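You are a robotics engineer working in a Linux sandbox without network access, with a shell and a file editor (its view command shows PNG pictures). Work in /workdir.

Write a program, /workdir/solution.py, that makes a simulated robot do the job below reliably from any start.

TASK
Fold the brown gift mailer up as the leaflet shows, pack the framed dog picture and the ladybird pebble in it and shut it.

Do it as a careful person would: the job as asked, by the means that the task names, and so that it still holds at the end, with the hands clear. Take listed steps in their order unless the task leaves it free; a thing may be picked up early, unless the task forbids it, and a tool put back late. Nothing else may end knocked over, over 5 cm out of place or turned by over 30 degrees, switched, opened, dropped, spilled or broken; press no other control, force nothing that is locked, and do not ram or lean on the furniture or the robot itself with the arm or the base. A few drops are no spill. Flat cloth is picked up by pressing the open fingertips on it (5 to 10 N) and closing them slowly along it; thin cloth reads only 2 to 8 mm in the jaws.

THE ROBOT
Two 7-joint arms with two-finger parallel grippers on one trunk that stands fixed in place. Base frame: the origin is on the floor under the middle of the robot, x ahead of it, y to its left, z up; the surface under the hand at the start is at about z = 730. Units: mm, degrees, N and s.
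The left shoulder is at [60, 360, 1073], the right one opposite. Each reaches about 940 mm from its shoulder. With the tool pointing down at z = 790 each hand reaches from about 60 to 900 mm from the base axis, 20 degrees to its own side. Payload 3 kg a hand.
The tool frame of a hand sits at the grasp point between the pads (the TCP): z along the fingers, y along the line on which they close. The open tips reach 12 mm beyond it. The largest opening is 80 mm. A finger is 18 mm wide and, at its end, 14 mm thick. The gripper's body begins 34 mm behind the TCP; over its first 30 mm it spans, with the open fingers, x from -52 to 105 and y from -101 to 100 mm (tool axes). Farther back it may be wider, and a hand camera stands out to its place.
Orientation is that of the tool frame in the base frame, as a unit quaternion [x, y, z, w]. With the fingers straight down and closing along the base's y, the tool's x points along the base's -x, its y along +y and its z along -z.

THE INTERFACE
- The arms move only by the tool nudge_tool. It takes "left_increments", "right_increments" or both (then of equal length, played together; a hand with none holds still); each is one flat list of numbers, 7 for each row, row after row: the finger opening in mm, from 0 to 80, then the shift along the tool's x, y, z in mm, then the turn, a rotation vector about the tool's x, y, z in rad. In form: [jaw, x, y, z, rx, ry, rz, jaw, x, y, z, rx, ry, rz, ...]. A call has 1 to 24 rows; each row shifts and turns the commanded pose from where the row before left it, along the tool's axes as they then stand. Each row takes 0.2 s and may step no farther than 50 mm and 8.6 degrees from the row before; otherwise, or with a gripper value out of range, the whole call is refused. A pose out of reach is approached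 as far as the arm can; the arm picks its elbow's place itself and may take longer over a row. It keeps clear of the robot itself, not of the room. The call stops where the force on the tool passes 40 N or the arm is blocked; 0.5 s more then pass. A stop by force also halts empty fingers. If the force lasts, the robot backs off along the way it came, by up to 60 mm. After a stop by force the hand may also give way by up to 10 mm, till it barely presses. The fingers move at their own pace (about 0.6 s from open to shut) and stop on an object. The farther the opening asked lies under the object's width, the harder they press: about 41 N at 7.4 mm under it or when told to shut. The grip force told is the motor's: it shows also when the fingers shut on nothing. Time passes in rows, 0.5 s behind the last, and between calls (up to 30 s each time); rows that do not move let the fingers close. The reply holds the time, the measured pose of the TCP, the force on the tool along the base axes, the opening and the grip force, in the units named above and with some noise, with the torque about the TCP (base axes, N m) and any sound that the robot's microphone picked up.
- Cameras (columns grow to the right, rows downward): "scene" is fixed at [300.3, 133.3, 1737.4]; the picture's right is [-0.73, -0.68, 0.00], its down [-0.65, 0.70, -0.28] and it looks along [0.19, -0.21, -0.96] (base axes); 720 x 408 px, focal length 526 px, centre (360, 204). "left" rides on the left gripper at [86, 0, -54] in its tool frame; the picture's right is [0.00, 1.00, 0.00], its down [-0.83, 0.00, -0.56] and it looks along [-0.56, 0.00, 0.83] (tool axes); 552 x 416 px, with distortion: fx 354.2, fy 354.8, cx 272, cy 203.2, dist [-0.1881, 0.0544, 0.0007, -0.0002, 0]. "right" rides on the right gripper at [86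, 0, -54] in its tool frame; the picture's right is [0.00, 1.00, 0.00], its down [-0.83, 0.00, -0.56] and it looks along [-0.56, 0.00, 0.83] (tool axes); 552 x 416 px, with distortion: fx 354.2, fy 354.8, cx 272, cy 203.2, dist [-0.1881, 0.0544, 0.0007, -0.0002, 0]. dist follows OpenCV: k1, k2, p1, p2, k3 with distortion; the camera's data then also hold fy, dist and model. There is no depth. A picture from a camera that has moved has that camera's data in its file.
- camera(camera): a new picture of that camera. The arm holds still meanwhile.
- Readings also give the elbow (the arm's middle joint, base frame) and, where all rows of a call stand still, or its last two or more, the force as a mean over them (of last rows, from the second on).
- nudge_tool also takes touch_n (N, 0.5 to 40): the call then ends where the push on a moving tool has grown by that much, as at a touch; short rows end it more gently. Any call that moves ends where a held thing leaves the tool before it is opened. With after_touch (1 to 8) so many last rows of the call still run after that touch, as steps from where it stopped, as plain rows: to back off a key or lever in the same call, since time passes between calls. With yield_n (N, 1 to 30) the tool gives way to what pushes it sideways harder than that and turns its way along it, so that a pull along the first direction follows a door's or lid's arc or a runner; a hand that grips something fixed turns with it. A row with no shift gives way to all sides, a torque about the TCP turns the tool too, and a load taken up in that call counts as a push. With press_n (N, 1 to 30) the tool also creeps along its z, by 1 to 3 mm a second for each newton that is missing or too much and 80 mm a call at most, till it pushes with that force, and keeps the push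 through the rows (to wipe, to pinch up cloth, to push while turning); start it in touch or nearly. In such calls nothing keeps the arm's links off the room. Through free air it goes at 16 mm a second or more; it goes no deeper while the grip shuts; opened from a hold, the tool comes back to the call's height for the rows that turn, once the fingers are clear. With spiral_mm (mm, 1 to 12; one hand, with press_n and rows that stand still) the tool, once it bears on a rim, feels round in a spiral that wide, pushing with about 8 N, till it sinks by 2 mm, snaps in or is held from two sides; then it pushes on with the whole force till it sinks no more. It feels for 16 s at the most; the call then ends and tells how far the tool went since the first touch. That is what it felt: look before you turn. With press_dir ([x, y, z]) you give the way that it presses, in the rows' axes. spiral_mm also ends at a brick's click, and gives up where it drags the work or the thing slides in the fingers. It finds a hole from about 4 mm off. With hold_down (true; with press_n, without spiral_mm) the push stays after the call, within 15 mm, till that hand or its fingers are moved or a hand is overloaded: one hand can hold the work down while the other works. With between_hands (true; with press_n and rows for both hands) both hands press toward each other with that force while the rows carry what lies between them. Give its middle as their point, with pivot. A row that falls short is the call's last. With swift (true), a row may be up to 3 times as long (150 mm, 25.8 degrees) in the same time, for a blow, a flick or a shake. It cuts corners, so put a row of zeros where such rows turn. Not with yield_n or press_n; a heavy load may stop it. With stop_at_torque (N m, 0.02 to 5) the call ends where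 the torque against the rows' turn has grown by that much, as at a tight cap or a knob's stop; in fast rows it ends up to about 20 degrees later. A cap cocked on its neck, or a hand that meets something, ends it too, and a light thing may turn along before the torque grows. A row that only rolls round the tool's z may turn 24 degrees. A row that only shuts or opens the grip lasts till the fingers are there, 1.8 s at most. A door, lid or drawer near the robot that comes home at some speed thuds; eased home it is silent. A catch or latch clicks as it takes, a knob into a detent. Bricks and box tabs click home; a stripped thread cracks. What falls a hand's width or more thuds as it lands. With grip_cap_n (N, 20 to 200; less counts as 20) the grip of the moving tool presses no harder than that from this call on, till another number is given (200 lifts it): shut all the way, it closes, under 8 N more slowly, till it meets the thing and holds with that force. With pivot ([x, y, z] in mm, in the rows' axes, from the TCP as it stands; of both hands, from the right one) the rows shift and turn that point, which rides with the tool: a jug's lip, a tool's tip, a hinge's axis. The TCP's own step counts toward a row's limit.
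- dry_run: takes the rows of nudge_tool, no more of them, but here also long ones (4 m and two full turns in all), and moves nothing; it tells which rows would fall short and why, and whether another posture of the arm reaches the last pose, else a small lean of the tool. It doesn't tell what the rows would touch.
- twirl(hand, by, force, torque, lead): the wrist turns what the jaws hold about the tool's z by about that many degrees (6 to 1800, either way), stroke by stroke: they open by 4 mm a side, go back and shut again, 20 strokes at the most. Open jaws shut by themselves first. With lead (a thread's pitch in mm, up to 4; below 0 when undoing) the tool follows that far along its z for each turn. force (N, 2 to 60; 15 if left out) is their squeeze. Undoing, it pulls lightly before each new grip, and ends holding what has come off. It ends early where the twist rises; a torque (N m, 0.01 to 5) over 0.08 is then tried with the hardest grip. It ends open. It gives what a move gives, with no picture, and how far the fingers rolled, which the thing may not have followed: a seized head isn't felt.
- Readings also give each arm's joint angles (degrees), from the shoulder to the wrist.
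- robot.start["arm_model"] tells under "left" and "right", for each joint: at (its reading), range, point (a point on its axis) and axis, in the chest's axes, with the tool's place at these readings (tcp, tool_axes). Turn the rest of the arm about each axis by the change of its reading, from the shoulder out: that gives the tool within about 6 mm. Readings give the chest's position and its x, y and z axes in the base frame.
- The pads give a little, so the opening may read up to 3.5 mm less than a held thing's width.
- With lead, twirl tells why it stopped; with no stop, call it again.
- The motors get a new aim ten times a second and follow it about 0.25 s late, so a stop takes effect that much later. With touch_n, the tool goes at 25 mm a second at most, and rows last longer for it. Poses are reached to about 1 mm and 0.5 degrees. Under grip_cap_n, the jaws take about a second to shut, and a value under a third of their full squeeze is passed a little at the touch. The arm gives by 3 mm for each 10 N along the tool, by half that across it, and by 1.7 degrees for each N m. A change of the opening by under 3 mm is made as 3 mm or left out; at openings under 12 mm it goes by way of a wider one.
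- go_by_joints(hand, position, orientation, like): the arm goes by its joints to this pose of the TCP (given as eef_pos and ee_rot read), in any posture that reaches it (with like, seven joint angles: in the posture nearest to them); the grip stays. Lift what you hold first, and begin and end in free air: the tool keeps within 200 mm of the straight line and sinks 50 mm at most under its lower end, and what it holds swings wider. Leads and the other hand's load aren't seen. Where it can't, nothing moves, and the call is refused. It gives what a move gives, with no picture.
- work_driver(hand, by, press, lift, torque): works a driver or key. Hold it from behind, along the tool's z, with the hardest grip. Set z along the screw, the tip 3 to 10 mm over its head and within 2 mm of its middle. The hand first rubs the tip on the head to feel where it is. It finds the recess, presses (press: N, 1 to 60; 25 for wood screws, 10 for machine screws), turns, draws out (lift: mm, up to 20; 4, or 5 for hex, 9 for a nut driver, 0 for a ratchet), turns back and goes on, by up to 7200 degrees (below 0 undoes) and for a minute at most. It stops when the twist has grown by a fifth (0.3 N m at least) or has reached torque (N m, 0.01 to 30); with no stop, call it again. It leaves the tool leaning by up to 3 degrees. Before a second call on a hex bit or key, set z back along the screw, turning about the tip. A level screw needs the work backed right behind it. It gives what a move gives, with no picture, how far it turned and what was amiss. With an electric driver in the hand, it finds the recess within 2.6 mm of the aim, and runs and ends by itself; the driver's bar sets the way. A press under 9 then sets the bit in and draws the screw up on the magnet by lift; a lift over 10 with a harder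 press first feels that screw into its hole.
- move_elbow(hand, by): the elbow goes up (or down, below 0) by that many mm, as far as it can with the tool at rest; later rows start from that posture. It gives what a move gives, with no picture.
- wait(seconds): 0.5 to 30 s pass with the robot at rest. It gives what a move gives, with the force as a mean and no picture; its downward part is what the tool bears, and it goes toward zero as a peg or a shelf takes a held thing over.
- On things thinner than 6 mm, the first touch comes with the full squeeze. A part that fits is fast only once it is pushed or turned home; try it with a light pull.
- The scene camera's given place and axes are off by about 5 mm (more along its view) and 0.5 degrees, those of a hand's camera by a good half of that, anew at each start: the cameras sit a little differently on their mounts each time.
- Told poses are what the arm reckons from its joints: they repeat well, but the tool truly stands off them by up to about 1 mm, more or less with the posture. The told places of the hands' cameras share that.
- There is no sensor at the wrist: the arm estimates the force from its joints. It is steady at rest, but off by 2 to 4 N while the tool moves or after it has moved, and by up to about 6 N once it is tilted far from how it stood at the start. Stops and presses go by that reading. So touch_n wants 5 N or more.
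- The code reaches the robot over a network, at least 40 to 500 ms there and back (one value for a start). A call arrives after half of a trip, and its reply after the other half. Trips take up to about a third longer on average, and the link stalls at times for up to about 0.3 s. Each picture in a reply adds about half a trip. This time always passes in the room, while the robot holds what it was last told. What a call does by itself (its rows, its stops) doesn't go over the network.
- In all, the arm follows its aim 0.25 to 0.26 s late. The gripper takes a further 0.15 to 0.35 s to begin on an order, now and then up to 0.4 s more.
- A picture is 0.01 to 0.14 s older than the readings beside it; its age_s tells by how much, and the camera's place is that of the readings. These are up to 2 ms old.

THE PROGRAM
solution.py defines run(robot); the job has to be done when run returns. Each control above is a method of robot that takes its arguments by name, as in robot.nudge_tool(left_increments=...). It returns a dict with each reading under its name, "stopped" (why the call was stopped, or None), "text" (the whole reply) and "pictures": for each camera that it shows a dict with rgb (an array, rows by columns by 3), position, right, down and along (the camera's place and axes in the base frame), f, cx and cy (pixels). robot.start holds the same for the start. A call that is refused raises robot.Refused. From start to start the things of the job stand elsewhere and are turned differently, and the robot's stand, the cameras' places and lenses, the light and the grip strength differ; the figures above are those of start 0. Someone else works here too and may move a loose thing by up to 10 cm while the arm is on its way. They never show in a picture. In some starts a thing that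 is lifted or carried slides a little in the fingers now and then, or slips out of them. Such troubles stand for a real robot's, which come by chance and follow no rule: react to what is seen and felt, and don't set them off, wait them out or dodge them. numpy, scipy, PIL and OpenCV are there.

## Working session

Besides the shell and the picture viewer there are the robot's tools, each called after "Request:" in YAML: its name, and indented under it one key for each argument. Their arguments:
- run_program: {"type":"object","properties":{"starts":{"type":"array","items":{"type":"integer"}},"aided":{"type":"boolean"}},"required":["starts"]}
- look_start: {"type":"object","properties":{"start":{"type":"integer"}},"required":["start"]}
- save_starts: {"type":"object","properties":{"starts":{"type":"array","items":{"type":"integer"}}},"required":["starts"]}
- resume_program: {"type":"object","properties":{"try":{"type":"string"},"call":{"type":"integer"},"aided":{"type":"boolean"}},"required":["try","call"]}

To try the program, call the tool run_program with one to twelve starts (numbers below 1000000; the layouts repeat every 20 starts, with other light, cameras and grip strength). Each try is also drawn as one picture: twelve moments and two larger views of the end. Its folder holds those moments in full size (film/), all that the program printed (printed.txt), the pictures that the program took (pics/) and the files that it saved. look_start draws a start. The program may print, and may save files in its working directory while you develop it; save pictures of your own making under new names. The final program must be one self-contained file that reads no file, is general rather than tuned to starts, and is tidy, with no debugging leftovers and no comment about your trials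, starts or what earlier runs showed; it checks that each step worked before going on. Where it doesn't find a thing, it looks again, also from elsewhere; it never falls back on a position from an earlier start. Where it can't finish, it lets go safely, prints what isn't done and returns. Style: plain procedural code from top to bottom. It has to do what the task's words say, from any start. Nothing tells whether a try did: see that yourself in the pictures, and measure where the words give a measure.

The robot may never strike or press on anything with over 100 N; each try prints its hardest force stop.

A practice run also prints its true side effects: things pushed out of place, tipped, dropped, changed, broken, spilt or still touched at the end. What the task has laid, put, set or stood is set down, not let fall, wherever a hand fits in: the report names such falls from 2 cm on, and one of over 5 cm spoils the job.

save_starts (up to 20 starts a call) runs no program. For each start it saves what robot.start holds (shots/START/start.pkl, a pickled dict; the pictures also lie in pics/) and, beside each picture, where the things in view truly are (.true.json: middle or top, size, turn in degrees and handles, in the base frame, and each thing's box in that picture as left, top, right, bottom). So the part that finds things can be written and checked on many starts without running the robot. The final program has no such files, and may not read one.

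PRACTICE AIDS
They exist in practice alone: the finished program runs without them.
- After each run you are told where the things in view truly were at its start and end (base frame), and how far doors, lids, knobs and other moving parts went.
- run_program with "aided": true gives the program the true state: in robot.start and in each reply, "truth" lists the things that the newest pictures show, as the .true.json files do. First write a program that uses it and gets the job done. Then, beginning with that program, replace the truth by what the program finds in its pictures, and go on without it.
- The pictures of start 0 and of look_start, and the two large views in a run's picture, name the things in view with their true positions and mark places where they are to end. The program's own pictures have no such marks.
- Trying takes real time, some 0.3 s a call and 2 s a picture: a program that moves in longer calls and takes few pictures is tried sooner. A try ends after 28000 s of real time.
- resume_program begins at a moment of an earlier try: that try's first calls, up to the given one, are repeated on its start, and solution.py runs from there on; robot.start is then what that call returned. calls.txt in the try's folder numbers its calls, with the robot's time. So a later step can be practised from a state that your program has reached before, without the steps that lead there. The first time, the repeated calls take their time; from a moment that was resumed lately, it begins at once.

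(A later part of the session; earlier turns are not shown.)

```bash
cd /workdir/dev; cat a_lib.py b_see.py
```

```text
import re

import cv2
import numpy as np
from scipy.optimize import least_squares, minimize
from scipy.spatial.transform import Rotation

TABLE = 730.0
HAND = {1: 'right', -1: 'left'}
U, V, W = np.eye(3)
S = {}

# Joint angles from which each kind of step stays clear of the joints' ends and of the other arm.
POSTURE = {
    'side': (20, 0, 10, 155, 0, 25, 30),
    'wall': (0, 0, 38, 155, -12, 20, -40),
    'level': (25, 15, -32, 140, 82, 83, 25),
    'behind': (0, 20, 10, 130, 0, 80, -150),
    'look': (20, -14, -8, 135, -2, 50, -74),
    'top': (25, 10, 5, 150, 0, 20, -55),
    'tuck': (0, 45, 12, 100, 60, 80, -80),
}

# Width between the jaws, grip's offset from the middle, place across the box and the fingertips' height there.
THINGS = {
    'picture': dict(width=56, offset=12, u=19.5, w=18.5),
    'pebble': dict(width=40, offset=0, u=-27.5, w=21),
}


class Trouble(Exception):
    """A step did not go as it should."""


def require(condition, complaint):
    if not condition:
        raise Trouble(complaint)


# ---------------------------------------------------------------- geometry

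def unit(v):
    v = np.asarray(v, float)
    return v / np.linalg.norm(v)


def turn(axis, deg):
    return cv2.Rodrigues(unit(axis) * np.radians(deg))[0]


def wrap(deg, period=360):
    return (deg + period / 2) % period - period / 2


def mix(a, b, deg):
    """The direction that lies deg degrees from a toward b."""
    return np.cos(np.radians(deg)) * a + np.sin(np.radians(deg)) * b


def axes(z, x):
    """Tool axes with the fingers along z and the camera toward x."""
    z = unit(z)
    x = unit(x - z * np.dot(x, z))
    return np.column_stack([x, np.cross(z, x), z])


def down(toward=U, deg=0):
    """Finger direction of a hand whose wrist leans deg degrees toward a side."""
    return -mix(W, toward, deg)


def set_box(x, y, yaw):
    S['box'] = np.array([x, y, yaw], float)


def box_frame(box=None):
    x, y, yaw = S['box'] if box is None else box
    return np.array([x, y, TABLE]), turn(W, yaw)


def to_box(p):
    origin, frame = box_frame()
    return frame.T @ (p - origin)


def tip(point, z, x, jaw, pace=45, spot=(0, 0), box=None):
    """Waypoint (place, axes, opening, mm a row) that puts a spot of the fingertips' end plane at a point of the box frame."""
    origin, frame = box_frame(box)
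    R = frame @ axes(z, x)
    return origin + frame @ np.asarray(point, float) - R @ [spot[0], spot[1], 12], R, jaw, pace


def against(point, normal, z, x, jaw, pace, finger):
    """Waypoint at which the finger on the side `finger` touches a face with this outward normal."""
    R = axes(z, x)
    lean_x, lean_y = np.clip(-4 * (normal @ R[:, :2]), -1, 1)
    middle = np.sign(finger @ R[:, 1]) * (jaw / 2 + 7)
    return tip(point, z, x, jaw, pace, (8 * lean_x, middle + 7 * lean_y))


def above(waypoint, by, pace=45):
    """A waypoint shifted along the box's axes."""
    return waypoint[0] + box_frame()[1] @ np.asarray(by, float), waypoint[1], waypoint[2], pace


def sweep(hinge, flat, up, radius, angles, z, x, jaw, finger, pace=23):
    """Waypoints that push a flap round its hinge, from the direction flat toward up."""
    normals = [mix(flat, up, a - 90) for a in angles]
    return [against(hinge + radius * mix(flat, up, a) + 1.5 * n, n, z, x, jaw, pace, finger) for a, n in zip(angles, normals)]


# ---------------------------------------------------------------- moving

def take(reply):
    S['reply'] = reply
    return reply


def pose(s):
    reply = S['reply']
    return np.array(reply[HAND[s] + '_eef_pos'], float), Rotation.from_quat(reply[HAND[s] + '_ee_rot']).as_matrix()


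def tip_place(s):
    p, R = pose(s)
    return to_box(p + 12 * R[:, 2])


def lag(s):
    """How far a hand stands off its aim, along the box's axes."""
    return box_frame()[1].T @ (pose(s)[0] - S['aim'][s][0])


def opening(s):
    return S['reply'][HAND[s] + '_opening']


def rest(s):
    """Take the measured pose of a hand as its aim."""
    S['aim'][s] = pose(s) + (S['aim'][s][2],)


def shifted(s, by=(0, 0, 0), pace=45, jaw=None):
    """Waypoint at the hand's present aim, shifted along the box's axes."""
    p, R, now = S['aim'][s]
    return p + box_frame()[1] @ np.asarray(by, float), R, now if jaw is None else jaw, pace


def cut(s, way):
    """Cut a list of waypoints into one pose for each row."""
    p, R, _ = S['aim'][s]
    poses = []
    for p1, R1, jaw, pace in way:
        spin = Rotation.from_matrix(R.T @ R1).as_rotvec()
        n = max(np.linalg.norm(p1 - p) / pace, np.degrees(np.linalg.norm(spin)) / np.clip(pace, 3, 8.3))
        n = max(1, int(np.ceil(n - 1e-6)))
        poses += [(p + (p1 - p) * i / n, R @ Rotation.from_rotvec(spin * i / n).as_matrix(), jaw) for i in range(1, n + 1)]
        p, R = p1, R1
    return poses


def rows(s, poses):
    p, R, _ = S['aim'][s]
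    flat = []
    for p1, R1, jaw in poses:
        flat += [jaw, *(R.T @ (p1 - p)), *Rotation.from_matrix(R.T @ R1).as_rotvec()]
        p, R = p1, R1
    return [float(value) for value in flat]


def go(ways, carrying=False, **options):
    """Play the waypoints of one hand or both; a stop or a missed end is trouble."""
    plan = {s: cut(s, way) for s, way in ways.items()}
    n = max(len(poses) for poses in plan.values())
    plan = {s: (poses + poses[-1:] * n)[:n] for s, poses in plan.items()}
    for first in range(0, n, 24):
        part = {s: poses[first:first + 24] for s, poses in plan.items()}
        reply = take(S['robot'].nudge_tool(**{HAND[s] + '_increments': rows(s, part[s]) for s in part}, **options))
        S['heard'] += reply['text']
        S['aim'].update({s: part[s][-1] for s in part})
        stop = reply['stopped']
        if stop or any(np.linalg.norm(lag(s)) > 16 for s in part):
            aims = dict(S['aim'])
            for s in HAND:
                rest(s)
            if carrying or 'left the tool' not in str(stop):
                raise Trouble(stop or 'a hand fell short')
            row = re.search(r'row (\d+)', stop)
            done = min(first + (int(row.group(1)) if row else 24), n) - 1
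            return go({s: [p + (45,) for p in (plan[s][done:] if s in plan else [aims[s]])] for s in HAND}, **options)


def ready(s, waypoint, posture):
    """Go by the joints to a waypoint in free air, so that the arm starts a step from a known posture."""
    p, R = waypoint[:2]
    try:
        take(S['robot'].go_by_joints(hand=HAND[s], position=p.tolist(), orientation=Rotation.from_matrix(R).as_quat().tolist(),
                                     like=list(POSTURE[posture])))
    except S['robot'].Refused:
        return go({s: [waypoint]})
    rest(s)
    require(not S['reply']['stopped'], S['reply']['stopped'])


def pause(seconds):
    take(S['robot'].wait(seconds=seconds))


def begin(robot):
    S.update(robot=robot, reply=robot.start, heard='', folds=dict.fromkeys(PANELS, 0.0), locked=set(), things={}, lifted={},
             mount={name: np.zeros(6) for name in HAND.values()})
    set_box(470, 0, -90)
    S['aim'] = {s: pose(s) + (float(np.clip(opening(s), 0, 80)),) for s in HAND}




# ---------------------------------------------------------------- the mailer's shape
# Box frame: origin under the middle of the base, u to the right, v toward the lid, w up.

def both_sides(half):
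    return half + [(-u, v) for u, v in half[::-1]]


def blank():
    """Each panel's parent, a point of its crease, the crease's axis and its outline in the flat blank."""
    panels = {
        'base': (None, (0, 0), U, both_sides([(83, -51.5), (83, 51.5)])),
        'front': ('base', (0, -51.5), -U, both_sides([(81, -110.5), (81, -51.5)])),
        'back': ('base', (0, 51.5), U, both_sides([(81, 51.5), (81, 110.5)])),
        'lid': ('back', (0, 110.5), U, both_sides([(72, 110.5), (72, 210)])),
        'tuck': ('lid', (0, 210), U, both_sides([(67, 210), (67, 243), (62, 256), (49, 261)])),
    }
    for s, side in HAND.items():
        for name, parent, crease, outline in (
                ('front ear', 'front', 80, [(80, -54), (128, -54), (128, -92), (103, -107), (80, -108)]),
                ('back ear', 'back', 80, [(80, 54), (128, 54), (128, 92), (103, 107), (80, 108)]),
                ('outer', 'base', 83, [(83, -52.5), (142, -52.5), (142, 52.5), (83, 52.5)]),
                ('top', side + ' outer', 142, [(142, -50), (148.6, -50), (148.6, 50), (142, 50)]),
                ('inner', side + ' top', 148.6, [(148.6, -49), (206.5, -46), (206.5, 46), (148.6, 49)]),
                ('wing', 'lid', 72, [(72, 112), (100, 125), (115, 140), (122, 155), (122, 186), (72, 203)])):
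            panels[side + ' ' + name] = (parent, (s * crease, 0), -s * V, [(s * u, v) for u, v in outline])
    return panels


PANELS = blank()


def panel_frames(box, folds):
    """For each panel the shift and turn that take it from the flat blank to its place in the room."""
    frames = {None: box_frame(box)}
    for name, (parent, crease, axis, _) in PANELS.items():
        origin, frame = frames[parent]
        R, crease = turn(axis, folds[name]), np.array([*crease, 1.5])
        frames[name] = origin + frame @ (crease - R @ crease), frame @ R
    return frames


def faces(name):
    return [np.array([(u, v, w) for u, v in PANELS[name][3]]) for w in (0.0, 3.0)]


def slabs(box, folds):
    """The corners of each panel in the room."""
    frames = panel_frames(box, folds)
    return [frames[name][0] + np.vstack(faces(name)) @ frames[name][1].T for name in PANELS]


# ---------------------------------------------------------------- pictures

def view_of(name, picture):
    """A picture without distortion, as tints relative to the table's."""
    K = np.array([[picture['f'], 0, picture['cx']], [0, picture['fy'], picture['cy']], [0, 0, 1]])
    lens = np.array([[picture['f'], 0, 330], [0, picture['f'], 240], [0, 0, 1]])
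    grid = cv2.initUndistortRectifyMap(K, np.array(picture['dist'], float), None, lens, (660, 480), cv2.CV_32FC1)
    rgb = cv2.GaussianBlur(np.asarray(picture['rgb'], np.float32), (0, 0), 0.7)
    r, g, b = cv2.split(np.log(cv2.remap(rgb, *grid, cv2.INTER_LINEAR, borderValue=(np.nan,) * 3) + 4))
    light = (r + g + b) / 3
    table = light > np.nanpercentile(light, 60)
    table &= r - b < np.percentile((r - b)[table], 60)
    red, yellow, light = (channel - np.median(channel[table]) for channel in (r - g, g - b, light))
    card = np.clip((red + yellow - 0.24) / 0.1, -1, 1)
    card[(red > 0.6) | (yellow > 0.7) | (red < 0.02) | (light < -2)] = -1
    return dict(name=name, lens=lens, red=red, yellow=yellow, light=light, card=np.nan_to_num(card),
                position=np.array(picture['position'], float),
                axes=np.column_stack([picture[key] for key in ('right', 'down', 'along')]))


def photo(s):
    return view_of(HAND[s], S['robot'].camera(camera=HAND[s])['pictures'][HAND[s]])


def camera(view, mount=None):
    """Place and axes of a view's camera, corrected for how it sits on its mount."""
    mount = S['mount'][view['name']] if mount is None else mount
    return view['position'] + view['axes'] @ mount[:3], view['axes'] @ cv2.Rodrigues(np.radians(mount[3:]))[0]


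def project(view, points, mount=None):
    position, frame = camera(view, mount)
    rays = (points - position) @ frame @ view['lens'].T
    return rays[..., :2] / np.maximum(rays[..., 2:], 20)


def at_height(position, rays, w):
    """Where rays from a position meet the level plane that lies w over the table."""
    return position + rays * (TABLE + w - position[2]) / np.minimum(rays[..., 2:], -1e-3)


def unproject(view, pixels, w):
    position, frame = camera(view)
    return at_height(position, np.c_[pixels, np.ones(len(pixels))] @ np.linalg.inv(view['lens']).T @ frame.T, w)


def sample(image, pixels, outside=np.nan):
    pixels = pixels.astype(np.float32)
    return cv2.remap(image, pixels[..., 0], pixels[..., 1], cv2.INTER_LINEAR, borderValue=outside)


def hull(points):
    return cv2.convexHull(np.asarray(points, np.float32))[:, 0]


def fill(outlines, shape):
    mask = np.zeros(shape, np.uint8)
    for outline in outlines:
        cv2.fillConvexPoly(mask, np.round(hull(outline) * 16).astype(np.int32), 1, shift=4)
    return mask


def table_grid(cell):
    y, x = np.mgrid[-600:600:cell, 100:950:cell].astype(float)
    return np.dstack([x, y, np.full_like(x, TABLE)])


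# ---------------------------------------------------------------- finding the mailer

def search_mailer(views):
    """Set the mailer's rough place from its best match anywhere on the table."""
    cell, half = 4, 90
    grid = table_grid(cell)
    maps = [sample(view['card'], project(view, grid), 0) for view in views]
    best = -np.inf
    x, y, _ = S['box']
    for yaw in range(-180, 180, 4):
        corners = slabs((x, y, yaw), S['folds'])
        match = 0
        for view, seen in zip(views, maps):
            eye = camera(view)[0]
            shadows = [(at_height(eye, points - eye, 0)[:, :2] - (x, y)) / cell + half for points in corners]
            match = match + cv2.filter2D(seen, -1, fill(shadows, (2 * half + 1,) * 2), borderType=cv2.BORDER_CONSTANT)
        if match.max() > best:
            best = match.max()
            set_box(*grid.reshape(-1, 3)[match.argmax(), :2], yaw)


def scan_fold(views, name, angles):
    """The angle of a crease that best explains the card that is seen; where the views don't tell, its present one."""
    def match(angle):
        corners = slabs(S['box'], {**S['folds'], name: angle})
        seen = sum((fill([project(view, points) for points in corners], view['card'].shape) * view['card']).sum() for view in views)
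        return seen - 1.5 * abs(angle - S['folds'][name])

    return float(max([S['folds'][name], *angles], key=match))


def silhouette(view):
    """Points along the mailer's outline in a view: their panels, places in the blank, pixels and outward normals."""
    frames = panel_frames(S['box'], S['folds'])
    outlines = [hull(project(view, points)) for points in slabs(S['box'], S['folds'])]
    found = []
    for index, name in enumerate(PANELS):
        origin, frame = frames[name]
        for face in faces(name):
            for a, b in zip(face, np.roll(face, -1, axis=0)):
                steps = int(np.linalg.norm(b - a) / 6)
                places = np.linspace(a, b, steps + 1)[1:-1] if steps else np.empty((0, 3))
                first, last = project(view, origin + np.array([a, b]) @ frame.T)
                normal = unit([last[1] - first[1], first[0] - last[0]])
                normal *= np.sign(normal @ (first - outlines[index].mean(axis=0)))
                found += [(index, *place, *pixel, *normal) for place, pixel in zip(places, project(view, origin + places @ frame.T))]
    found = np.array(found)
    for outline in outlines:
        sides = np.roll(outline, -1, axis=0) - outline
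        for step in (0.1, 5):
            offset = (found[:, 4:6] + step * found[:, 6:])[:, None] - outline
            found = found[(sides[:, 0] * offset[..., 1] < sides[:, 1] * offset[..., 0]).any(axis=1)]
    return found[:, 0].astype(int), found[:, 1:4], found[:, 4:6], found[:, 6:]


def find_edges(view, reach):
    """The card's edges near the outline, as (view, panels, places, pixels, normals), and the share of it that they lie on."""
    panels, places, pixels, normals = silhouette(view)
    offsets = np.arange(-reach - 3, reach + 3.1, 0.5)
    lines = pixels[:, None] + offsets[:, None] * normals[:, None]
    along = normals[:, None, ::-1] * (1, -1)
    warmth = np.mean([sample(view['red'] + view['yellow'], lines + k * along) for k in (-1.5, 0, 1.5)], axis=0)
    windows = np.lib.stride_tricks.sliding_window_view(warmth, 13, axis=1)
    inside, outside = windows[..., :4].mean(axis=2), windows[..., -4:].mean(axis=2)
    drop = np.nan_to_num(windows[..., 3:6].mean(axis=2) - windows[..., 7:10].mean(axis=2))
    drop *= (inside > 0.24) & (inside < 0.95) & (inside - outside > 0.17) & (outside > -0.25)
    weights = drop ** 2 * (np.abs(np.arange(drop.shape[1]) - drop.argmax(axis=1)[:, None]) <= 3)
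    shift = weights @ offsets[6:-6] / (weights.sum(axis=1) + 1e-9)
    good = drop.max(axis=1) > 0.1
    share = np.sum(good & (np.abs(shift) < 1.5)) / max(np.isfinite(warmth).all(axis=1).sum(), 40)
    return (view, panels[good], places[good], (pixels + shift[:, None] * normals)[good], normals[good]), share


def fit_mailer(views, calibrate=False):
    """Refine the mailer's place and creases, and on request the cameras' mounts; returns the share of its outline that is seen."""
    folds = S['folds']
    free = [name for name, (parent, *_) in PANELS.items()
            if parent and max(folds[name], folds[parent]) > 8 and name not in S['locked'] and 'ear' not in name]
    start = np.r_[S['box'], 0, [folds[name] for name in free], np.zeros(12 * calibrate)]
    spread = np.r_[50, 50, 20, 0.5, [3] * len(free), [2.5, 2.5, 3, 0.25, 0.25, 0.25] * 2 * calibrate]

    def adopt(values):
        set_box(*values[:3])
        folds.update(zip(free, values[4:]))
        if calibrate:
            S['mount'] = dict(zip(HAND.values(), values[-12:].reshape(2, 6)))

    def misfit(values, edges):
        adopt(values)
        frames = panel_frames(S['box'], folds)
        origins, turns = (np.array([frames[name][k] for name in PANELS]) for k in (0, 1))
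        gaps = [((project(view, origins[panels] + np.einsum('nij,nj->ni', turns[panels], places)) - pixels) * normals).sum(axis=1)
                for view, panels, places, pixels, normals in edges]
        gaps = np.concatenate(gaps) - values[3]
        return np.r_[np.sign(gaps) * np.sqrt(np.log1p((gaps / softness) ** 2)), (values - start) / spread]

    values = start
    for reach, softness in ((12, 3), (8, 2), (4, 1), (3, 0.7)):
        adopt(values)
        values = least_squares(misfit, values, x_scale=spread, max_nfev=15, args=([find_edges(view, reach)[0] for view in views],)).x
    adopt(values)
    return np.mean([find_edges(view, 3)[1] for view in views])


def table_edge(views):
    """The x of the table's near edge: where the dark of the floor gives way to its light top."""
    grid = table_grid(4)[100:200, :110]
    light = np.concatenate([sample(view['light'], project(view, grid)) for view in views])
    rise = np.nan_to_num(light[:, 3:] - light[:, :-3]).clip(-1, 1).mean(axis=0)
    return grid[0, rise.argmax(), 0] + 6


# ---------------------------------------------------------------- finding the things

def thing_pixels(view, name):
    """The outlines of the patches that have a thing's colours."""
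    if name == 'picture':
        mask = view['red'] < -0.25
    else:
        red = (view['red'] > 0.65).astype(np.uint8)
        mask = (red > 0) | ((view['light'] < -1) & (view['yellow'] < 0.3) & (cv2.dilate(red, np.ones((31, 31))) > 0))
    mask = cv2.morphologyEx(mask.astype(np.uint8), cv2.MORPH_CLOSE, np.ones((3, 3)))
    patches = cv2.findContours(mask, cv2.RETR_EXTERNAL, cv2.CHAIN_APPROX_SIMPLE)[0]
    return [hull(patch[:, 0]) for patch in patches if cv2.contourArea(patch) > 120]


def solid(name):
    """Points that span a thing, its long axis along x."""
    if name == 'picture':
        return np.array([(x, y, w) for x in (-39, 39) for y in (-28, 28) for w in (0, 16)], float)
    return np.array([mix(mix(U, V, around), W, up) * (26, 20, 9.5) + 9.5 * W for around in range(0, 360, 20) for up in (-40, 0, 30, 60)])


def find_thing(views, name, floor=0):
    """The place (x, y, yaw) of a thing that lies at this height over the table, or None."""
    points = solid(name) + floor * W

    def mismatch(place, view, patch):
        origin, frame = box_frame(place)
        shape = hull(project(view, origin + points @ frame.T))
        common = cv2.intersectConvexConvex(shape, patch)[0]
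        return 1 - common / (cv2.contourArea(shape) + cv2.contourArea(patch) - common)

    best, least = None, 0.22
    for view in views:
        for patch in thing_pixels(view, name):
            (x, y), size, _ = cv2.minAreaRect(unproject(view, patch, floor + 9)[:, :2].astype(np.float32))
            if not 0.5 < np.prod(size) / np.prod(np.ptp(points, axis=0)[:2]) < 2:
                continue
            start = min(([x, y, yaw] for yaw in range(0, 180, 10)), key=lambda place: mismatch(place, view, patch))
            fit = minimize(mismatch, start, (view, patch), 'Nelder-Mead',
                           options=dict(initial_simplex=start + 3 * np.eye(4, 3), xatol=0.2, fatol=1e-3))
            if fit.fun < least:
                best, least = fit.x, fit.fun
    return best
```

```bash
cd /workdir/dev; cat c_look.py d_fold.py
```

```text
# ---------------------------------------------------------------- looking

def lookout(s, back=0, up=0):
    """Waypoint from which a hand's camera sees the mailer from that hand's side."""
    x, y, _ = S['box']
    return tip((s * 225, back, 320 + up), down(s * U, 8), s * U, 80, box=(np.clip(x, 440, 540), np.clip(y, -50, 50), -90))


def retire(*hands):
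    """Take empty hands from free air to their lookouts."""
    for s in hands:
        p, R = pose(s)
        if np.linalg.norm(p - lookout(s)[0]) > 120 or np.trace(R.T @ lookout(s)[1]) < 2.9:
            ready(s, lookout(s), 'look')
    go({s: [lookout(s)] for s in hands})


def match_mailer(views, scans):
    """Fit the mailer to the views, first where it should be and then anywhere; tells whether it was found."""
    box, folds = S['box'].copy(), dict(S['folds'])
    for searches in (0, 2):
        for _ in range(searches):
            search_mailer(views)
        share = fit_mailer(views)
        for name, angles in scans.items():
            angle, before = scan_fold(views, name, angles), dict(box=S['box'].copy(), folds=dict(S['folds']))
            if abs(angle - S['folds'][name]) > 7:
                S['folds'][name] = angle
                other = fit_mailer(views)
                if other > share + 0.005:
                    share = other
                else:
                    S.update(before)
        if share > 0.5:
            return True
        S.update(box=box.copy(), folds=dict(folds))
    return False


def locate(hands=(1, -1), scans=None):
    """Measure the mailer's place, and the creases in scans among their possible angles, with the cameras of these hands."""
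    retire(*hands)
    for back, up in ((0, 0), (90, 40), (-40, 80)):
        if up:
            go({s: [lookout(s, back, up)] for s in hands})
        views = [photo(s) for s in hands]
        if match_mailer(views, scans or {}):
            return views
    raise Trouble('the mailer is not to be seen in the shape that it should have')


def check_fold(name, expected, least, hands=(1, -1), angles=range(0, 121, 6)):
    S['folds'][name] = expected
    locate(hands, {name: angles})
    require(S['folds'][name] > least, 'the %s panel stands at only %.0f degrees' % (name, S['folds'][name]))


def survey():
    """Find the flat mailer, the table's edge and the things; two turns of each hand also tell how its camera sits."""
    for x, w in ((410, 290), (500, 360), (390, 400)):
        go({s: [tip((s * 170, 0, w), -W, -V, 80, box=(x, 0, -90))] for s in HAND})
        views = [photo(s) for s in HAND]
        go({s: [lookout(s, 30, w - 290)] for s in HAND})
        views += [photo(s) for s in HAND]
        search_mailer(views)
        if fit_mailer(views, calibrate=True) > 0.6:
            S.update(edge=table_edge(views), things={name: find_thing(views, name) for name in THINGS})
            return
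    raise Trouble('the flat mailer is not to be seen')


def seek(name):
    """Look for a thing over both halves of the table."""
    for x, out, w in ((430, 280, 300), (520, 170, 300), (400, 380, 260), (560, 330, 240)):
        go({s: [shifted(s, (0, 0, max(0, w - tip_place(s)[2]))), tip((s * out, 0, w), -W, -V, 80, box=(x, 0, -90))] for s in HAND})
        S['things'][name] = find_thing([photo(s) for s in HAND], name)
        if S['things'][name] is not None:
            return retire(*HAND)
    raise Trouble('the %s is not to be seen' % name)


# ---------------------------------------------------------------- carrying the things

def on_thing(s, name, place, w, jaw, pace=45):
    """Waypoint with the jaws across a thing that lies at this place."""
    camera_side = U * np.sign(turn(W, place[2] + 90)[:, 0] @ mix(-V, s * U, 35))
    return tip(THINGS[name]['offset'] * camera_side + w * W, -W, camera_side, jaw, pace, box=place)


def carrier(name):
    if S['things'][name] is None:
        seek(name)
    return 1 if S['things'][name][1] < 0 else -1


def pick(name):
    """Grip a thing across its width and lift it a little; returns the hand that holds it."""
    for _ in range(4):
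        s, place = carrier(name), S['things'][name]
        go({s: [on_thing(s, name, place, 130, 80), on_thing(s, name, place, 85, 80, 25)]})
        seen = S['things'][name] = find_thing([photo(s)], name)
        if seen is not None and np.linalg.norm(seen[:2] - place[:2]) < 15:
            break
    else:
        raise Trouble('the %s is not where it was seen' % name)
    go({s: [on_thing(s, name, seen, 40, 80, 20)]})
    rest(s)
    go({s: [on_thing(s, name, seen, 4.5, 80, 10), on_thing(s, name, seen, 4.5, 0)]})
    S['lifted'][s] = pose(s)[0][2]
    go({s: [shifted(s), shifted(s, 12 * W, 6)]}, carrying=True)
    photo(s)
    require(abs(opening(s) - THINGS[name]['width']) < 5, 'the %s is not gripped squarely' % name)
    return s


def free_place(s, name):
    """A place far out on the hand's side of the table that is clear of the blank and of the other thing."""
    origin, frame = box_frame()
    taken = np.vstack([*slabs(S['box'], S['folds']), *[origin + frame @ (u, -175, 0) for u in (-50, 50)]])[:, :2]
    taken = np.vstack([taken, *[place[:2] for other, place in S['things'].items() if other != name and place is not None]])
    places = [np.array([S['edge'] + back, -s * out, 0]) for out in (395, 430) for back in (180, 230, 130)]
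    return max(places, key=lambda place: min(np.linalg.norm(taken - place[:2], axis=1).min(), 95))


def set_aside(name):
    """Move a thing out of the room that the folding needs."""
    carrier(name)
    if abs(S['things'][name][1]) > 375:
        return
    s = pick(name)
    place = free_place(s, name)
    go({s: [on_thing(s, name, place, 18, 0, 15), on_thing(s, name, place, 4.5, 0, 4)]}, carrying=True)
    S['lifted'].clear()
    go({s: [on_thing(s, name, place, 4.5, 80)] * 4 + [on_thing(s, name, place, 85, 80, 25)]})
    S['things'][name] = find_thing([photo(s)], name)
    retire(s)
    require(S['things'][name] is not None and abs(S['things'][name][1]) > 375, 'the %s is not where it was put' % name)


# ---------------------------------------------------------------- the front and back walls

def press(point, z, x, jaw):
    """Waypoints that set both fingertips on flat card and press on it with about 20 N."""
    R = axes(z, x)
    low = (8 * np.sign(-R[2, 0]) if abs(R[2, 0]) > 0.05 else 0, 0)
    return [tip(point + w * W, z, x, jaw, pace, low) for w, pace in ((90, 45), (12, 25), (5, 5), (-5.5, 2))]


def front_hand():
    """The hand that is best placed for the front wall, and the end of that wall which lies toward it."""
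    skew = wrap(S['box'][2] + 90)
    s = int(np.sign(skew)) if abs(skew) > 25 else 1 if S['box'][1] > 0 else -1
    return s, s if abs(skew) < 90 else -s


def on_base(s, end):
    """Waypoints that hold the base down, the wrist leaning away from the front wall and toward its own side."""
    u, v, _ = V + box_frame()[1].T @ (1.0, -0.9 * s, 0)
    lean = unit([u * (u * end > 0), v, 0])
    return press((end * 42, 24, 0), down(lean, 35), -lean, 70)


def lift_front(s, end):
    """Feel for the edge of the flat front wall; returns the waypoints that raise it by the finger's friction."""
    def finger(reach, w, pace, lean=-2):
        return against((end * 50, -51.5 - reach, w), -V, down(-V, lean), end * U, 60, pace, V)

    go({s: [finger(29, 60, 45), finger(29, 14, 20)]})
    rest(s)
    go({s: [finger(29, 6, 4), finger(29, 0, 1.5)]})
    floor = lag(s)[2] - 3
    require(-2.6 < floor < 3, 'the front wall is not felt under the finger')
    go({s: [finger(29, floor + 8, 5), finger(67, floor + 8, 14), finger(67, floor + 3, 3),
            finger(65, floor + 0.7, 1.5), finger(56, floor + 0.7, 1.5)]})
    edge = -lag(s)[1] - 3
    way = [finger(56.5 + edge, floor - 0.6, 2)]
    for a in (0, 1, 3, 7, 12, *range(18, 79, 6)):
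        w = 59 * np.sin(np.radians(a))
        lean = np.interp(w, [15, 40], [-2, 12])
        push = np.interp(a + lean, [-2, 13, 44, 72], [4, 5, 4.25, 0])
        depth = np.interp(a + lean, [40, 72], [0, 10])
        reach = edge + 59 * np.cos(np.radians(a)) - push - depth * np.sin(np.radians(lean))
        way.append(finger(reach, floor - 0.3 + w - depth, 23, lean))
    return way


def fold_front():
    """Crease the front wall well past upright while the other hand holds the base down."""
    locate(scans={'front': range(0, 91, 6)})
    if S['folds']['front'] > 58:
        return
    for _ in range(3):
        s, end = front_hand()
        box = S['box'].copy()
        hold = on_base(-s, -end)
        go({s: [against((end * 50, -95, 100), -V, -W, end * U, 60, 45, V)]})
        go({-s: [above(hold[0], 60 * W), hold[0]]})
        if not match_mailer([photo(s)], {}):
            locate()
        if np.abs(S['box'] - box).max() < 6:
            break
        retire(*HAND)
    hold = on_base(-s, -end)
    go({-s: hold})
    hinge, start = np.array([end * 50, -51.5, 1.5]), S['folds']['front']
    if start < 20:
        way = lift_front(s, end)
    else:
        way = sweep(hinge, -V, W, 53, np.linspace(start - 8, 80, 6), down(-V, 12), end * U, 60, V)
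        way = [above(way[0], (0, -25, 60)), above(way[0], -25 * V, 20)] + way
    go({s: way + sweep(hinge, -V, W, 48, (90, 100, 110, 120, 128, 134), down(-V, 12), end * U, 60, V)})
    pause(12)
    go({s: [shifted(s, (0, -20, 25), 12), shifted(s, (0, -45, 50), 20), shifted(s, (end * 50, -45, 130))]})
    retire(s)
    go({-s: [above(hold[1], 0 * W, 6), hold[0]]})
    check_fold('front', 75, 58)


def pinch(end, jaw=0, pace=45, up=0, lean=0, back=0):
    """Waypoint with the jaws astride the upright front wall, which is raised by up and leans forward."""
    z = down(-V, lean)
    return tip(end * 40 * U + (back - 51.5) * V + (1.5 + up) * W - 22.5 * z, z, end * U, jaw, pace)


def holds_card(s):
    return 1.2 < opening(s) < 5.5


def grab_front(s, end):
    go({s: [pinch(end, 60, 45, 130, back=-8), pinch(end, 60, 30, 50, back=-8)]})
    rest(s)
    go({s: [pinch(end, 60, 15, back=-8), pinch(end, 60), pinch(end)]})
    go({s: [pinch(end)]})
    require(holds_card(s), 'the front wall is not between the fingers')


def work_place():
    """Where the mailer is in easy reach of both hands; the flat blank stays near the edge, clear of what stands at the back."""
    x = max(440, S['edge'] + 80)
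    return np.array([x if S['folds']['back'] > 50 else min(x, S['edge'] + 150), 0, -90])


def place_mailer():
    """Draw the mailer to the work place by its front wall."""
    for _ in range(5):
        start = S['box'].copy()
        change = work_place() - start
        change[2] = wrap(change[2])
        if np.abs(change[:2]).max() < 10 and abs(change[2]) < 3:
            return
        strokes = np.ceil(abs(change[2]) / 75)
        change[2] /= max(strokes, 1)
        s, end = front_hand()
        grab_front(s, end)
        way = []
        for part in np.linspace(0, 1, 9):
            set_box(*start + part * change)
            way.append(pinch(end, 0, 12, 1))
        go({s: way + [pinch(end)] + [pinch(end, 60)] * 4 + [pinch(end, 60, 20, 50, back=-8), pinch(end, 60, 45, 130, back=-8)]})
        locate((s, -s), {'front': range(60, 91, 5)})
    raise Trouble('the mailer does not stay at the work place')


def on_tuck(s, crease, a, jaw=0, pace=50, aside=0):
    """Waypoint with the jaws astride the side of the tuck flap, the lid rising at a degrees from the back crease."""
    along = mix(V, W, min(a, 105))
    z = -mix(s * U, along, 30)
    ahead = mix(V, W, min(a, 105) + 90) * (jaw / 2 if a > 105 else 0)
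    return tip(crease + 180 * mix(V, W, a) + ahead + s * 52 * U + (12 - aside) * z, z, -along, jaw, pace)


def behind_lid(s, a, radius, pace=20):
    """Waypoint with the shut fingers behind the lid, this far from the back crease."""
    return sweep(s * 35 * U + 51.5 * V + 1.5 * W, V, W, radius, [a], down(V, np.interp(a, [100, 135], [0, 15])), -V, 0, U, pace)[0]


def hold_side(s):
    """Hold the mailer down by a flat side panel; returns the waypoints that leave it."""
    hold = press((s * 180, 0, 0), -W, s * U, 60)
    ready(s, above(hold[0], 20 * W), 'top')
    go({s: hold})
    return [above(hold[1], 0 * W, 6), hold[0]]


def raise_back(s=-1):
    """Lift the blank so that the hand s can take the tuck flap, and raise the back wall with the lid as a lever."""
    locate(scans={'back': range(0, 91, 6)})
    if S['folds']['back'] > 66:
        return
    place_mailer()
    front, back = -51.5 * V + 1.5 * W, 51.5 * V + 1.5 * W
    tilts = np.linspace(-19, 22, 16)
    grips = np.linspace((0, 211 - max(0, S['box'][0] - 410), 146), (0, 211, 107.5), 16)
    creases = [grip - 180 * mix(V, W, t) for grip, t in zip(grips, tilts)]
    edges = [crease - 103 * mix(V, W, t) - front for crease, t in zip(creases, tilts)]
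    carry = [pinch(-s, 0, 50, edge[2], lean, edge[1]) for edge, lean in zip(edges, np.linspace(25, 12, 16))]
    ready(s, above(on_tuck(s, creases[0], tilts[0], 80, 45, 90), 50 * W), 'tuck')
    go({s: [on_tuck(s, creases[0], tilts[0], 80, 45, 70)]})
    grab_front(-s, -s)
    S['lifted'][-s] = pose(-s)[0][2]
    go({-s: [carry[0][:3] + (15,)]}, carrying=True)
    pause(1)
    go({s: [on_tuck(s, creases[0], tilts[0], 80, 15), on_tuck(s, creases[0], tilts[0])]})
    go({s: [shifted(s)]})
    require(holds_card(s) and holds_card(-s), 'the blank is not held by its front wall and its tuck flap')
    go({-s: carry[1:] + [pinch(-s, 60, lean=12)], s: [on_tuck(s, crease, t) for crease, t in zip(creases[1:], tilts[1:])]})
    S['lifted'].clear()

    z = down(-V, 10)
    tilts = np.linspace(22, 0, 10)
    hold = [tip(front - s * 45 * U + 46 * mix(V, W, t) + 1.5 * W, z, -V, 70, 50, (8, 0)) for t in tilts]
    creases = [front + 103 * mix(V, W, t) for t in tilts]
    go({-s: [pinch(-s, 60, 20, 80, 12), tip((-s * 45, -9, 100), z, -V, 70), tip((-s * 45, -9, 30), z, -V, 70, 15)]})
    go({-s: hold + press((-s * 45, -5.5, 0), z, -V, 70)[3:],
        s: [on_tuck(s, crease, np.degrees(np.arcsin((107.5 - crease[2]) / 180))) for crease in creases]})
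    go({s: [on_tuck(s, back, a) for a in (*range(40, 76, 5), *range(70, 39, -5))]})
    require(holds_card(s), 'the tuck flap has left the fingers')

    go({-s: [shifted(-s, (0, -10, 110), 25)]})
    leave = hold_side(-s)
    go({s: [on_tuck(s, back, a, 0 if a <= 105 else 30) for a in range(45, 141, 5)]})
    pause(5)
    go({s: [on_tuck(s, back, a, 30) for a in range(135, 74, -5)] + [on_tuck(s, back, 75, 80)]})
    go({s: [on_tuck(s, back, 75, 80, 20, 130)]})
    go({-s: leave})
    check_fold('back', 77, 66)


def crease_back(s=-1):
    """Press the back wall far over, so that it stays upright and its ears lie low."""
    locate()
    place_mailer()
    leave = hold_side(-s)
    path = [(a, 180) for a in np.linspace(S['folds']['back'] - 15, 122, 10)] + [(130, 165), (138, 130), (144, 100), (148, 68)]
    way = [behind_lid(s, a, radius) for a, radius in path]
    ready(s, above(way[0], (s * 140, 10, 70)), 'side')
    go({s: [above(way[0], (0, 10, 70))[:2] + (0, 45), above(way[0], (0, 10, 10), 25)]})
    rest(s)
    go({s: way + [behind_lid(s, 151, 68, 2)]})
    pause(7)
    go({s: way[:1:-1] + [above(way[2], (0, 15, 70)), above(way[2], (s * 160, 15, 80))[:2] + (80, 45)]})
    go({-s: leave})
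    check_fold('back', 88, 83)
```

```bash
cd /workdir/dev; cat e_side.py f_pack.py g_run.py
```

```text
# ---------------------------------------------------------------- the ears and the side walls

def on_front(s, jaw=0, pace=45, lift=0):
    """Waypoint with the jaws astride the front wall near its end, the hand leaning out of the other's way."""
    up = mix(-V, W, 88.5)
    return tip(s * 54 * U - 51.5 * V + (1.5 + lift) * W + 39 * up, -mix(up, s * U, 22), s * U, jaw, pace)


def over_front(s):
    return tip((s * 90, -62, 125), down(-V, 5), s * U, 44)


def hold_front(s):
    """Hold the mailer down by its front wall, and see with the other hand where that has left it."""
    go({s: [over_front(s)]})
    ready(s, over_front(s), 'wall')
    go({s: [above(on_front(s, 44), (0, -10, 45), 25)]})
    rest(s)
    go({s: [above(on_front(s, 44), (0, -8, 0), 15), on_front(s, 44), on_front(s)]})
    go({s: [on_front(s, 0, 2, -4)]})
    require(holds_card(s), 'the front wall is not between the fingers')
    S['folds']['front'] = 88.5
    locate([-s])


def drop_front(s):
    go({s: [shifted(s, 4 * W, 3)] + [shifted(s, 4 * W, jaw=44)] * 4 + [above(on_front(s, 44), (0, -10, 45), 20), over_front(s),
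                                                                      tip((s * 230, -30, 150), -W, s * U, 44)]})


def round_ear(s, end, fold, wall, height, z, x, jaw, finger):
    """Waypoint at which a finger pushes an ear of the front (end -1) or back (end 1) wall round its crease."""
    up, inward = mix(end * V, W, wall), mix(end * V, W, wall + 90)
    return sweep(s * 80 * U + end * 51.5 * V + 1.5 * W + height * up, s * U, inward, 37, [fold], z, x, jaw, finger, 14)[0]


def fold_front_ear(s):
    way = [round_ear(s, -1, fold, 88.5, 24, -W, -V, 80, -s * U) for fold in range(-40, 161, 20)]
    ready(s, above(way[0], 100 * W), 'side')
    go({s: [above(way[0], 30 * W)]})
    rest(s)
    go({s: way})
    pause(3)
    go({s: [shifted(s, (0, 18, 8), 10), shifted(s, (0, 18, 70), 25), shifted(s, (s * 80, 0, 110))]})


def fold_back_ear(s):
    """The hand first reaches in low, under the lid's wing, and then finishes the fold from above."""
    wall = np.clip(S['folds']['back'], 74, 82)
    way = [round_ear(s, 1, fold, wall + 8 * np.cos(np.radians(fold)), 19, down(s * U, 50), mix(W, -V, np.interp(fold, [-10, 40], [8, 0])),
                     np.interp(fold, [0, 60], [70, 14]), V) for fold in range(-36, 97, 12)]
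    go({s: [above(way[0], (s * 70, -30, 70)), above(way[0], (s * 45, 0, 5), 30)]})
    rest(s)
    go({s: way})
    pause(3)
    go({s: [shifted(s, (s * 80, 0, 10), 20), shifted(s, (s * 110, -10, 70))]})
    way = [round_ear(s, 1, fold, 80 + 13 * np.cos(np.radians(fold)), 30, down(-V, np.interp(fold, [110, 160], [25, 14])), -V, 80, -s * U)
           for fold in range(40, 161, 12)]
    go({s: [tip((s * 220, 10, 80), -W, -V, 80), above(way[0], (s * 30, 0, 5), 30)]})
    rest(s)
    go({s: way})
    pause(3)
    go({s: [shifted(s, (0, -22, 12), 10), shifted(s, (0, -35, 70), 25), tip((s * 190, -10, 150), -W, -V, 80)]})


def fold_ears(s):
    ears = [HAND[s] + ' front ear', HAND[s] + ' back ear']
    locate()
    place_mailer()
    hold_front(-s)
    fold_front_ear(s)
    fold_back_ear(s)
    drop_front(-s)
    S['folds'].update(dict.fromkeys(ears, 92.0), front=80.0)
    locate(scans={'back': range(55, 91, 5), 'front': range(65, 91, 5), **dict.fromkeys(ears, range(0, 91, 10))})
    require(min(S['folds'][ear] for ear in ears) > 65, 'an ear on the %s still stands out' % HAND[s])


def under_side(s, a, pace=23):
    """Waypoint with the outer finger's pad under the end of the side panel, raised by a degrees."""
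    z = down(s * U, np.interp(a, [50, 85], [33, 5]))
    return sweep(s * 83 * U - 14 * V + 1.5 * W, s * U, W, 113, [a], z, -V, np.interp(a, [25, 55], [80, 20]), s * U, pace)[0]


def behind_side(s, a):
    """Waypoint with the inner finger's back against the end of the side panel, raised by a degrees."""
    z = down(s * U, np.interp(a, [45, 85], [20, 0]))
    return against(s * 83 * U - 14 * V + 1.5 * W + 125.5 * mix(s * U, W, a) + 11 * z, s * U, z, -V, 80, 23, -s * U)


def over_side(s, fold, jaw):
    """Waypoint with the inner finger on the inner wall, which is folded over the upright outer wall."""
    crease = s * 83 * U + np.interp(fold, [90, 120], [-14, -1]) * V + 60.5 * W + 7 * mix(W, -s * U, fold / 2)
    radius = 42 + 6 * np.clip(4 * np.cos(np.radians(fold)), -1, 1)
    return sweep(crease, W, -s * U, radius, [fold], -W, -V, jaw, -s * U, 8)[0]


def astride_side(s, jaw, w, pace=4):
    """Waypoint with the jaws astride the side wall, the outer finger at its outer face."""
    return tip((s * (84.7 - jaw / 2), -1, w), -W, -V, jaw, pace)


def raise_side(s, lift):
    """While the other hand lifts the mailer, slip a finger under the side panel, and crease that upward."""
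    first, held = under_side(s, 6), S['aim'][-s]
    ready(s, above(first, (s * 25, 0, 110)), 'side')
    S['lifted'][-s] = pose(-s)[0][2]
    go({-s: [above(held, (lift + 4) * W, 12)], s: [above(first, (s * 25, 0, 70)), above(first, (s * 25, 0, 10), 25)]}, carrying=True)
    rest(s)
    go({s: [above(first, (s * 12, 0, 0), 6), under_side(s, 6, 6)]}, carrying=True)
    go({-s: [above(held, 14 * W, 12), above(held, 0 * W, 3)]}, carrying=True)
    S['lifted'].clear()
    require(holds_card(-s), 'the front wall has left the fingers')
    go({s: [under_side(s, a) for a in range(10, 89, 6)]})
    pause(3)
    go({s: [under_side(s, a) for a in range(80, 31, -8)] + [above(under_side(s, 32), (s * 30, 0, -5), 15)]})
    go({s: [shifted(s, (s * 20, 0, 110), jaw=80)]})


def right_back(s):
    """Push the back wall upright again by the top of the lid."""
    way = sweep(s * 45 * U + 51.5 * V + 1.5 * W, V, W, 174, range(54, 95, 5), -W, -V, 0, U)
    go({s: [shifted(s, (0, 0, 240 - tip_place(s)[2])), tip((s * 90, 170, 240), -W, -V, 0), above(way[0], (0, 15, 20))] + way
        + [way[-1], way[-4], above(way[-5], (0, 10, 70), 25), tip((s * 240, 20, 240), -W, -V, 80)]})
    S['folds']['back'] = 87.0


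def close_side(s):
    """Stand the outer wall up, roll the inner wall over the ears and press its tab into the slot."""
    first = behind_side(s, 34)
    ready(s, above(first, (s * 40, 0, 100)), 'side')
    go({s: [above(first, (s * 40, 0, 0), 25)]})
    rest(s)
    way = [behind_side(s, a) for a in range(34, 91, 8)] + [over_side(s, fold, 80) for fold in range(10, 121, 10)]
    way += [over_side(s, 120, jaw) for jaw in (70, 60, 50, 42, 42)]
    way += [astride_side(s, jaw, w) for jaw, w in ((39, 35), (36, 25), (32, 21), (32, 21))]
    S['heard'] = ''
    go({s: way})
    go({s: [astride_side(s, jaw, w, 0.5) for jaw, w in ((26, 22), (20, 23.5), (16, 25), (12.5, 26.5), (9.4, 28))]})
    for jaw in (9.4, 9.2, 9.7, 9.0, 9.4):
        go({s: [astride_side(s, 13, 19.5, 2)] * 2 + [astride_side(s, jaw, 19.5)] * 5 + [astride_side(s, jaw, 10, 1.5)] * 4})
        if 'click' in S['heard']:
            break
    go({s: [astride_side(s, 9.4, 19.5, 3)] + [tip((s * 80, -1, 20), -W, -V, 40)] * 2
        + [tip((s * 84, -12, 90), -W, -V, 40, 15), tip((s * 190, -10, 150), -W, -V, 80)]})
    require('click' in S['heard'], 'the tab of the %s side did not click into its slot' % HAND[s])


def fold_side(s):
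    outer, top, inner = (HAND[s] + part for part in (' outer', ' top', ' inner'))
    first = not S['locked']
    locate(scans={outer: range(0, 91, 6)})
    place_mailer()
    hold_front(-s)
    if S['folds'][outer] < 36:
        raise_side(s, 60 if first else 40)
        if first:
            right_back(s)
        check_fold(outer, 46, 36, [s], range(0, 91, 6))
    close_side(s)
    walls = dict.fromkeys([outer, top, inner, HAND[s] + ' front ear', HAND[s] + ' back ear', 'front', 'back'], 89.5)
    S['folds'].update(walls)
    S['locked'].update(walls)
    drop_front(-s)


# ---------------------------------------------------------------- packing

def packed(name):
    """Whether a thing was last seen in the box, clear of where the tuck flap and the wings go."""
    if S['things'][name] is None:
        return False
    origin, frame = box_frame(S['things'][name])
    points = np.array([to_box(origin + frame @ point) for point in solid(name)])
    return np.abs(points[:, 0]).max() < 71 and points[:, 1].min() > -46 and points[:, 1].max() < 56


def pack(name):
    width, u, w = (THINGS[name][key] for key in ('width', 'u', 'w'))
    locate()
    if packed(name):
        return
    s = pick(name)
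    out = max(0, 240 - s * tip_place(s)[0])
    go({s: [shifted(s, (s * out, 0, 15), 20), tip((s * 240, -10, 45), -W, -V, 0, 25), tip((s * 160, -10, 85), -W, -V, 0, 25)]},
       carrying=True)
    photo(s)
    S['lifted'][s] = TABLE + w + 12
    go({s: [tip((u, -10, 85), -W, -V, 0, 25), tip((u, -10, 30), -W, -V, 0, 14), tip((u, -10, w), -W, -V, 0, 4)]}, carrying=True)
    S['lifted'].clear()
    u -= np.sign(u) * 2.5
    go({s: [tip((u, -10, w), -W, -V, width + 6)] * 5 + [tip((u, -12, 90), -W, -V, width + 6, 15), tip((u, 0, 130), -W, -V, 80)]})
    S['things'][name] = find_thing([photo(s)], name, 3)
    go({s: [tip((s * 230, -12, 140), -W, -V, 80)]})
    require(packed(name), 'the %s does not lie well in the box' % name)


# ---------------------------------------------------------------- shutting

def on_rim(s, w, pace=45):
    """Waypoint with both fingertips on the front wall's upper edge."""
    return tip((s * 24, -52.5, w), down(-V, 8), -V, 70, pace)


def hold_rim(s):
    ready(s, tip((s * 200, -40, 130), -W, -V, 70), 'side')
    go({s: [on_rim(s, 100), on_rim(s, 70, 15)]})
    rest(s)
    go({s: [on_rim(s, 62, 4), on_rim(s, 53, 2)]})
    require(3.5 < lag(s)[2] < 11, 'the fingers do not bear on the front wall')


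def leave_rim(s):
    go({s: [on_rim(s, 63, 3), on_rim(s, 100, 20), tip((s * 230, -50, 130), -W, -V, 70)]})


def by_tuck(s, fold, jaw=0, pace=6, aside=0):
    """Waypoint with the jaws astride the side of the tuck flap, which is folded forward from the upright lid."""
    along = mix(W, -V, fold)
    z = -mix(s * U, along, 11)
    return tip(50.5 * V + 159.5 * W + 31 * along + s * (48 + aside) * U, z, along, jaw, pace)


def fold_tuck(s=1):
    locate(scans={'tuck': range(0, 91, 6)})
    start = S['folds']['tuck']
    if start > 45:
        return
    hold_rim(-s)
    ready(s, by_tuck(s, 2, 60, 45, 170), 'level')
    go({s: [by_tuck(s, start, 60, 45, 90), by_tuck(s, start, 60, 45, 45)]})
    rest(s)
    go({s: [by_tuck(s, start, 60, 15), by_tuck(s, start)]})
    go({s: [shifted(s)]})
    require(holds_card(s), 'the tuck flap is not between the fingers')
    go({s: [by_tuck(s, fold) for fold in np.linspace(start, 110, 19)]})
    pause(4)
    go({s: [by_tuck(s, fold) for fold in range(104, 61, -6)] + [by_tuck(s, 62, 40)] * 4
        + [by_tuck(s, 62, 40, 15, 45), by_tuck(s, 30, 60, 45, 110), by_tuck(s, 2, 60, 45, 170)]})
    leave_rim(-s)
    check_fold('tuck', 60, 45)


def by_wing(s, fold, jaw=60, pace=14):
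    """Waypoint at which the front finger of a level hand pushes a wing round its crease."""
    return sweep(s * 72 * U + 51.5 * V + 108 * W, s * U, -V, 38, [fold], -s * U, W, jaw, -V, pace)[0]


def astride_wing(s, jaw, pace=5):
    """Waypoint with the jaws round the lid and its folded wing."""
    return tip((s * 35, 53 - jaw / 2, 108), -s * U, W, jaw, pace)


def fold_wing(s):
    locate()
    hold_rim(-s)
    first = by_wing(s, -20)
    ready(s, above(first, (s * 110, 0, 80)), 'level')
    go({s: [above(first, (s * 70, 0, 30)), above(first, (s * 30, 0, 0), 25)]})
    rest(s)
    go({s: [by_wing(s, fold) for fold in range(-20, 141, 10)]})
    go({s: [by_wing(s, 140, jaw) for jaw in (52, 44, 36, 30, 30)] + [astride_wing(s, jaw) for jaw in (26, 22, 18, 14, 14)]})
    pause(3)
    go({s: [astride_wing(s, jaw) for jaw in (18, 22, 22, 22)] + [above(astride_wing(s, 22), (s * 55, 0, 0), 8),
                                                                above(astride_wing(s, 22), (s * 170, 0, 60))]})
    leave_rim(-s)
    check_fold(HAND[s] + ' wing', 95, 75)


def behind_box(s, gap, w=42, u=0, pace=45):
    """Waypoint with both fingertips behind the back wall, the wrist leaning back and to its own side."""
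    z = -mix(mix(W, s * U, 28), V, 40)
    return tip((s * u, 53.5 + gap, w), z, V, 56, pace, (-9, 0))


def on_lid(s, point, pace=8):
    """Waypoint with the shut fingers' rear corner at a point, turned so that the palm reaches over the lid."""
    return tip(np.asarray(point) - s * 22 * U, -W, mix(-V, s * U, 30), 0, pace, (-8, -s * 12))


def shut_lid(s=1):
    """Draw the lid down by the tuck flap, guide that inside the front wall and press the lid home, against the other hand."""
    locate(scans={'lid': range(0, 91, 6), 'tuck': range(40, 101, 6)})
    start = S['folds']['lid']
    way = []
    for lid, tuck in ((3, min(S['folds']['tuck'], 80)), (8, 85), (20, 94), (42, 96), (50, 104), (56, 111), (61, 110), (65, 107)):
        lid = max(lid, min(start, 50))
        way.append(on_lid(s, 52.5 * V + 60.5 * W + 99.5 * mix(W, -V, lid) + 40 * mix(W, -V, lid + tuck)
                          + 1.5 * mix(W, -V, lid + tuck - 90)))
    ready(-s, behind_box(-s, 25, 150, 200), 'behind')
    ready(s, tip((s * 150, -60, 240), -W, mix(-V, s * U, 30), 0), 'side')
    go({s: [tip((s * 10, -60, 215), -W, mix(-V, s * U, 30), 0), above(way[0], 35 * W), above(way[0], 8 * W, 15)]})
    rest(s)
    go({s: way[:4]})
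    go({-s: [behind_box(-s, 25, 70, 80), behind_box(-s, 20)]})
    rest(-s)
    go({-s: [behind_box(-s, 0, pace=5)]})
    go({s: way[4:] + [on_lid(s, (0, -56, 62), 4), on_lid(s, (0, -57, 52), 4), on_lid(s, (0, -65, 22), 5), on_lid(s, (0, -65, 13), 2)]})
    pause(3)
    go({s: [on_lid(s, (0, -67, 25), 3), on_lid(s, (0, -75, 110), 20), tip((s * 200, -40, 160), -W, -V, 80)]})
    go({-s: [behind_box(-s, 20, pace=8), behind_box(-s, 25, 130, 60), behind_box(-s, 25, 150, 200)]})
    S['folds'].update(lid=90.0, tuck=90.0)
    locate(scans={'lid': range(0, 91, 3), 'tuck': range(40, 101, 6)})
    require(S['folds']['lid'] > 84 and S['folds']['tuck'] > 75, 'the lid is not shut')


# ---------------------------------------------------------------- the job

def let_go():
    """Set down what is lifted, open the fingers and back away."""
    for s, z in S['lifted'].items():
        drop = pose(s)[0][2] - z
        if opening(s) > 1.2 and drop > 2:
            try:
                go({s: [shifted(s, -drop * W, 10)]}, touch_n=8)
            except Trouble:
                pass
    S['lifted'].clear()
    for s in HAND:
        p, R = pose(s)
        if p[2] < TABLE + 260:
            rest(s)
            jaw = min(80, max(opening(s) + 10, 30))
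            for waypoints in ([(p + W, R, jaw, 45)] * 4 + [(p - 60 * R[:, 2], R, jaw, 12)], [(p - 60 * R[:, 2] + 70 * W, R, jaw, 20)]):
                try:
                    go({s: waypoints})
                except Trouble:
                    pass


def steps():
    return [('find the mailer', survey),
            *[('move the %s aside' % name, set_aside, name) for name in THINGS],
            ('fold the front wall', fold_front),
            ('raise the back wall', raise_back),
            ('crease the back wall', crease_back),
            *[('fold the %s ears' % HAND[s], fold_ears, s) for s in (1, -1)],
            *[('lock the %s side' % HAND[s], fold_side, s) for s in (-1, 1)],
            *[('pack the %s' % name, pack, name) for name in THINGS],
            ('fold the tuck flap', fold_tuck),
            *[('fold the %s wing' % HAND[s], fold_wing, s) for s in (1, -1)],
            ('shut the lid', shut_lid)]


def run(robot):
    begin(robot)
    left = steps()
    tries = 0
    while left and tries < 4:
        what, step, *arguments = left[0]
        try:
            step(*arguments)
            left, tries = left[1:], 0
        except (Trouble, robot.Refused) as trouble:
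            print('Could not %s: %s' % (what, trouble))
            let_go()
            tries += 1
    print('Not done: ' + ', '.join(step[0] for step in left) if left else 'The mailer is folded, packed and shut.')
```

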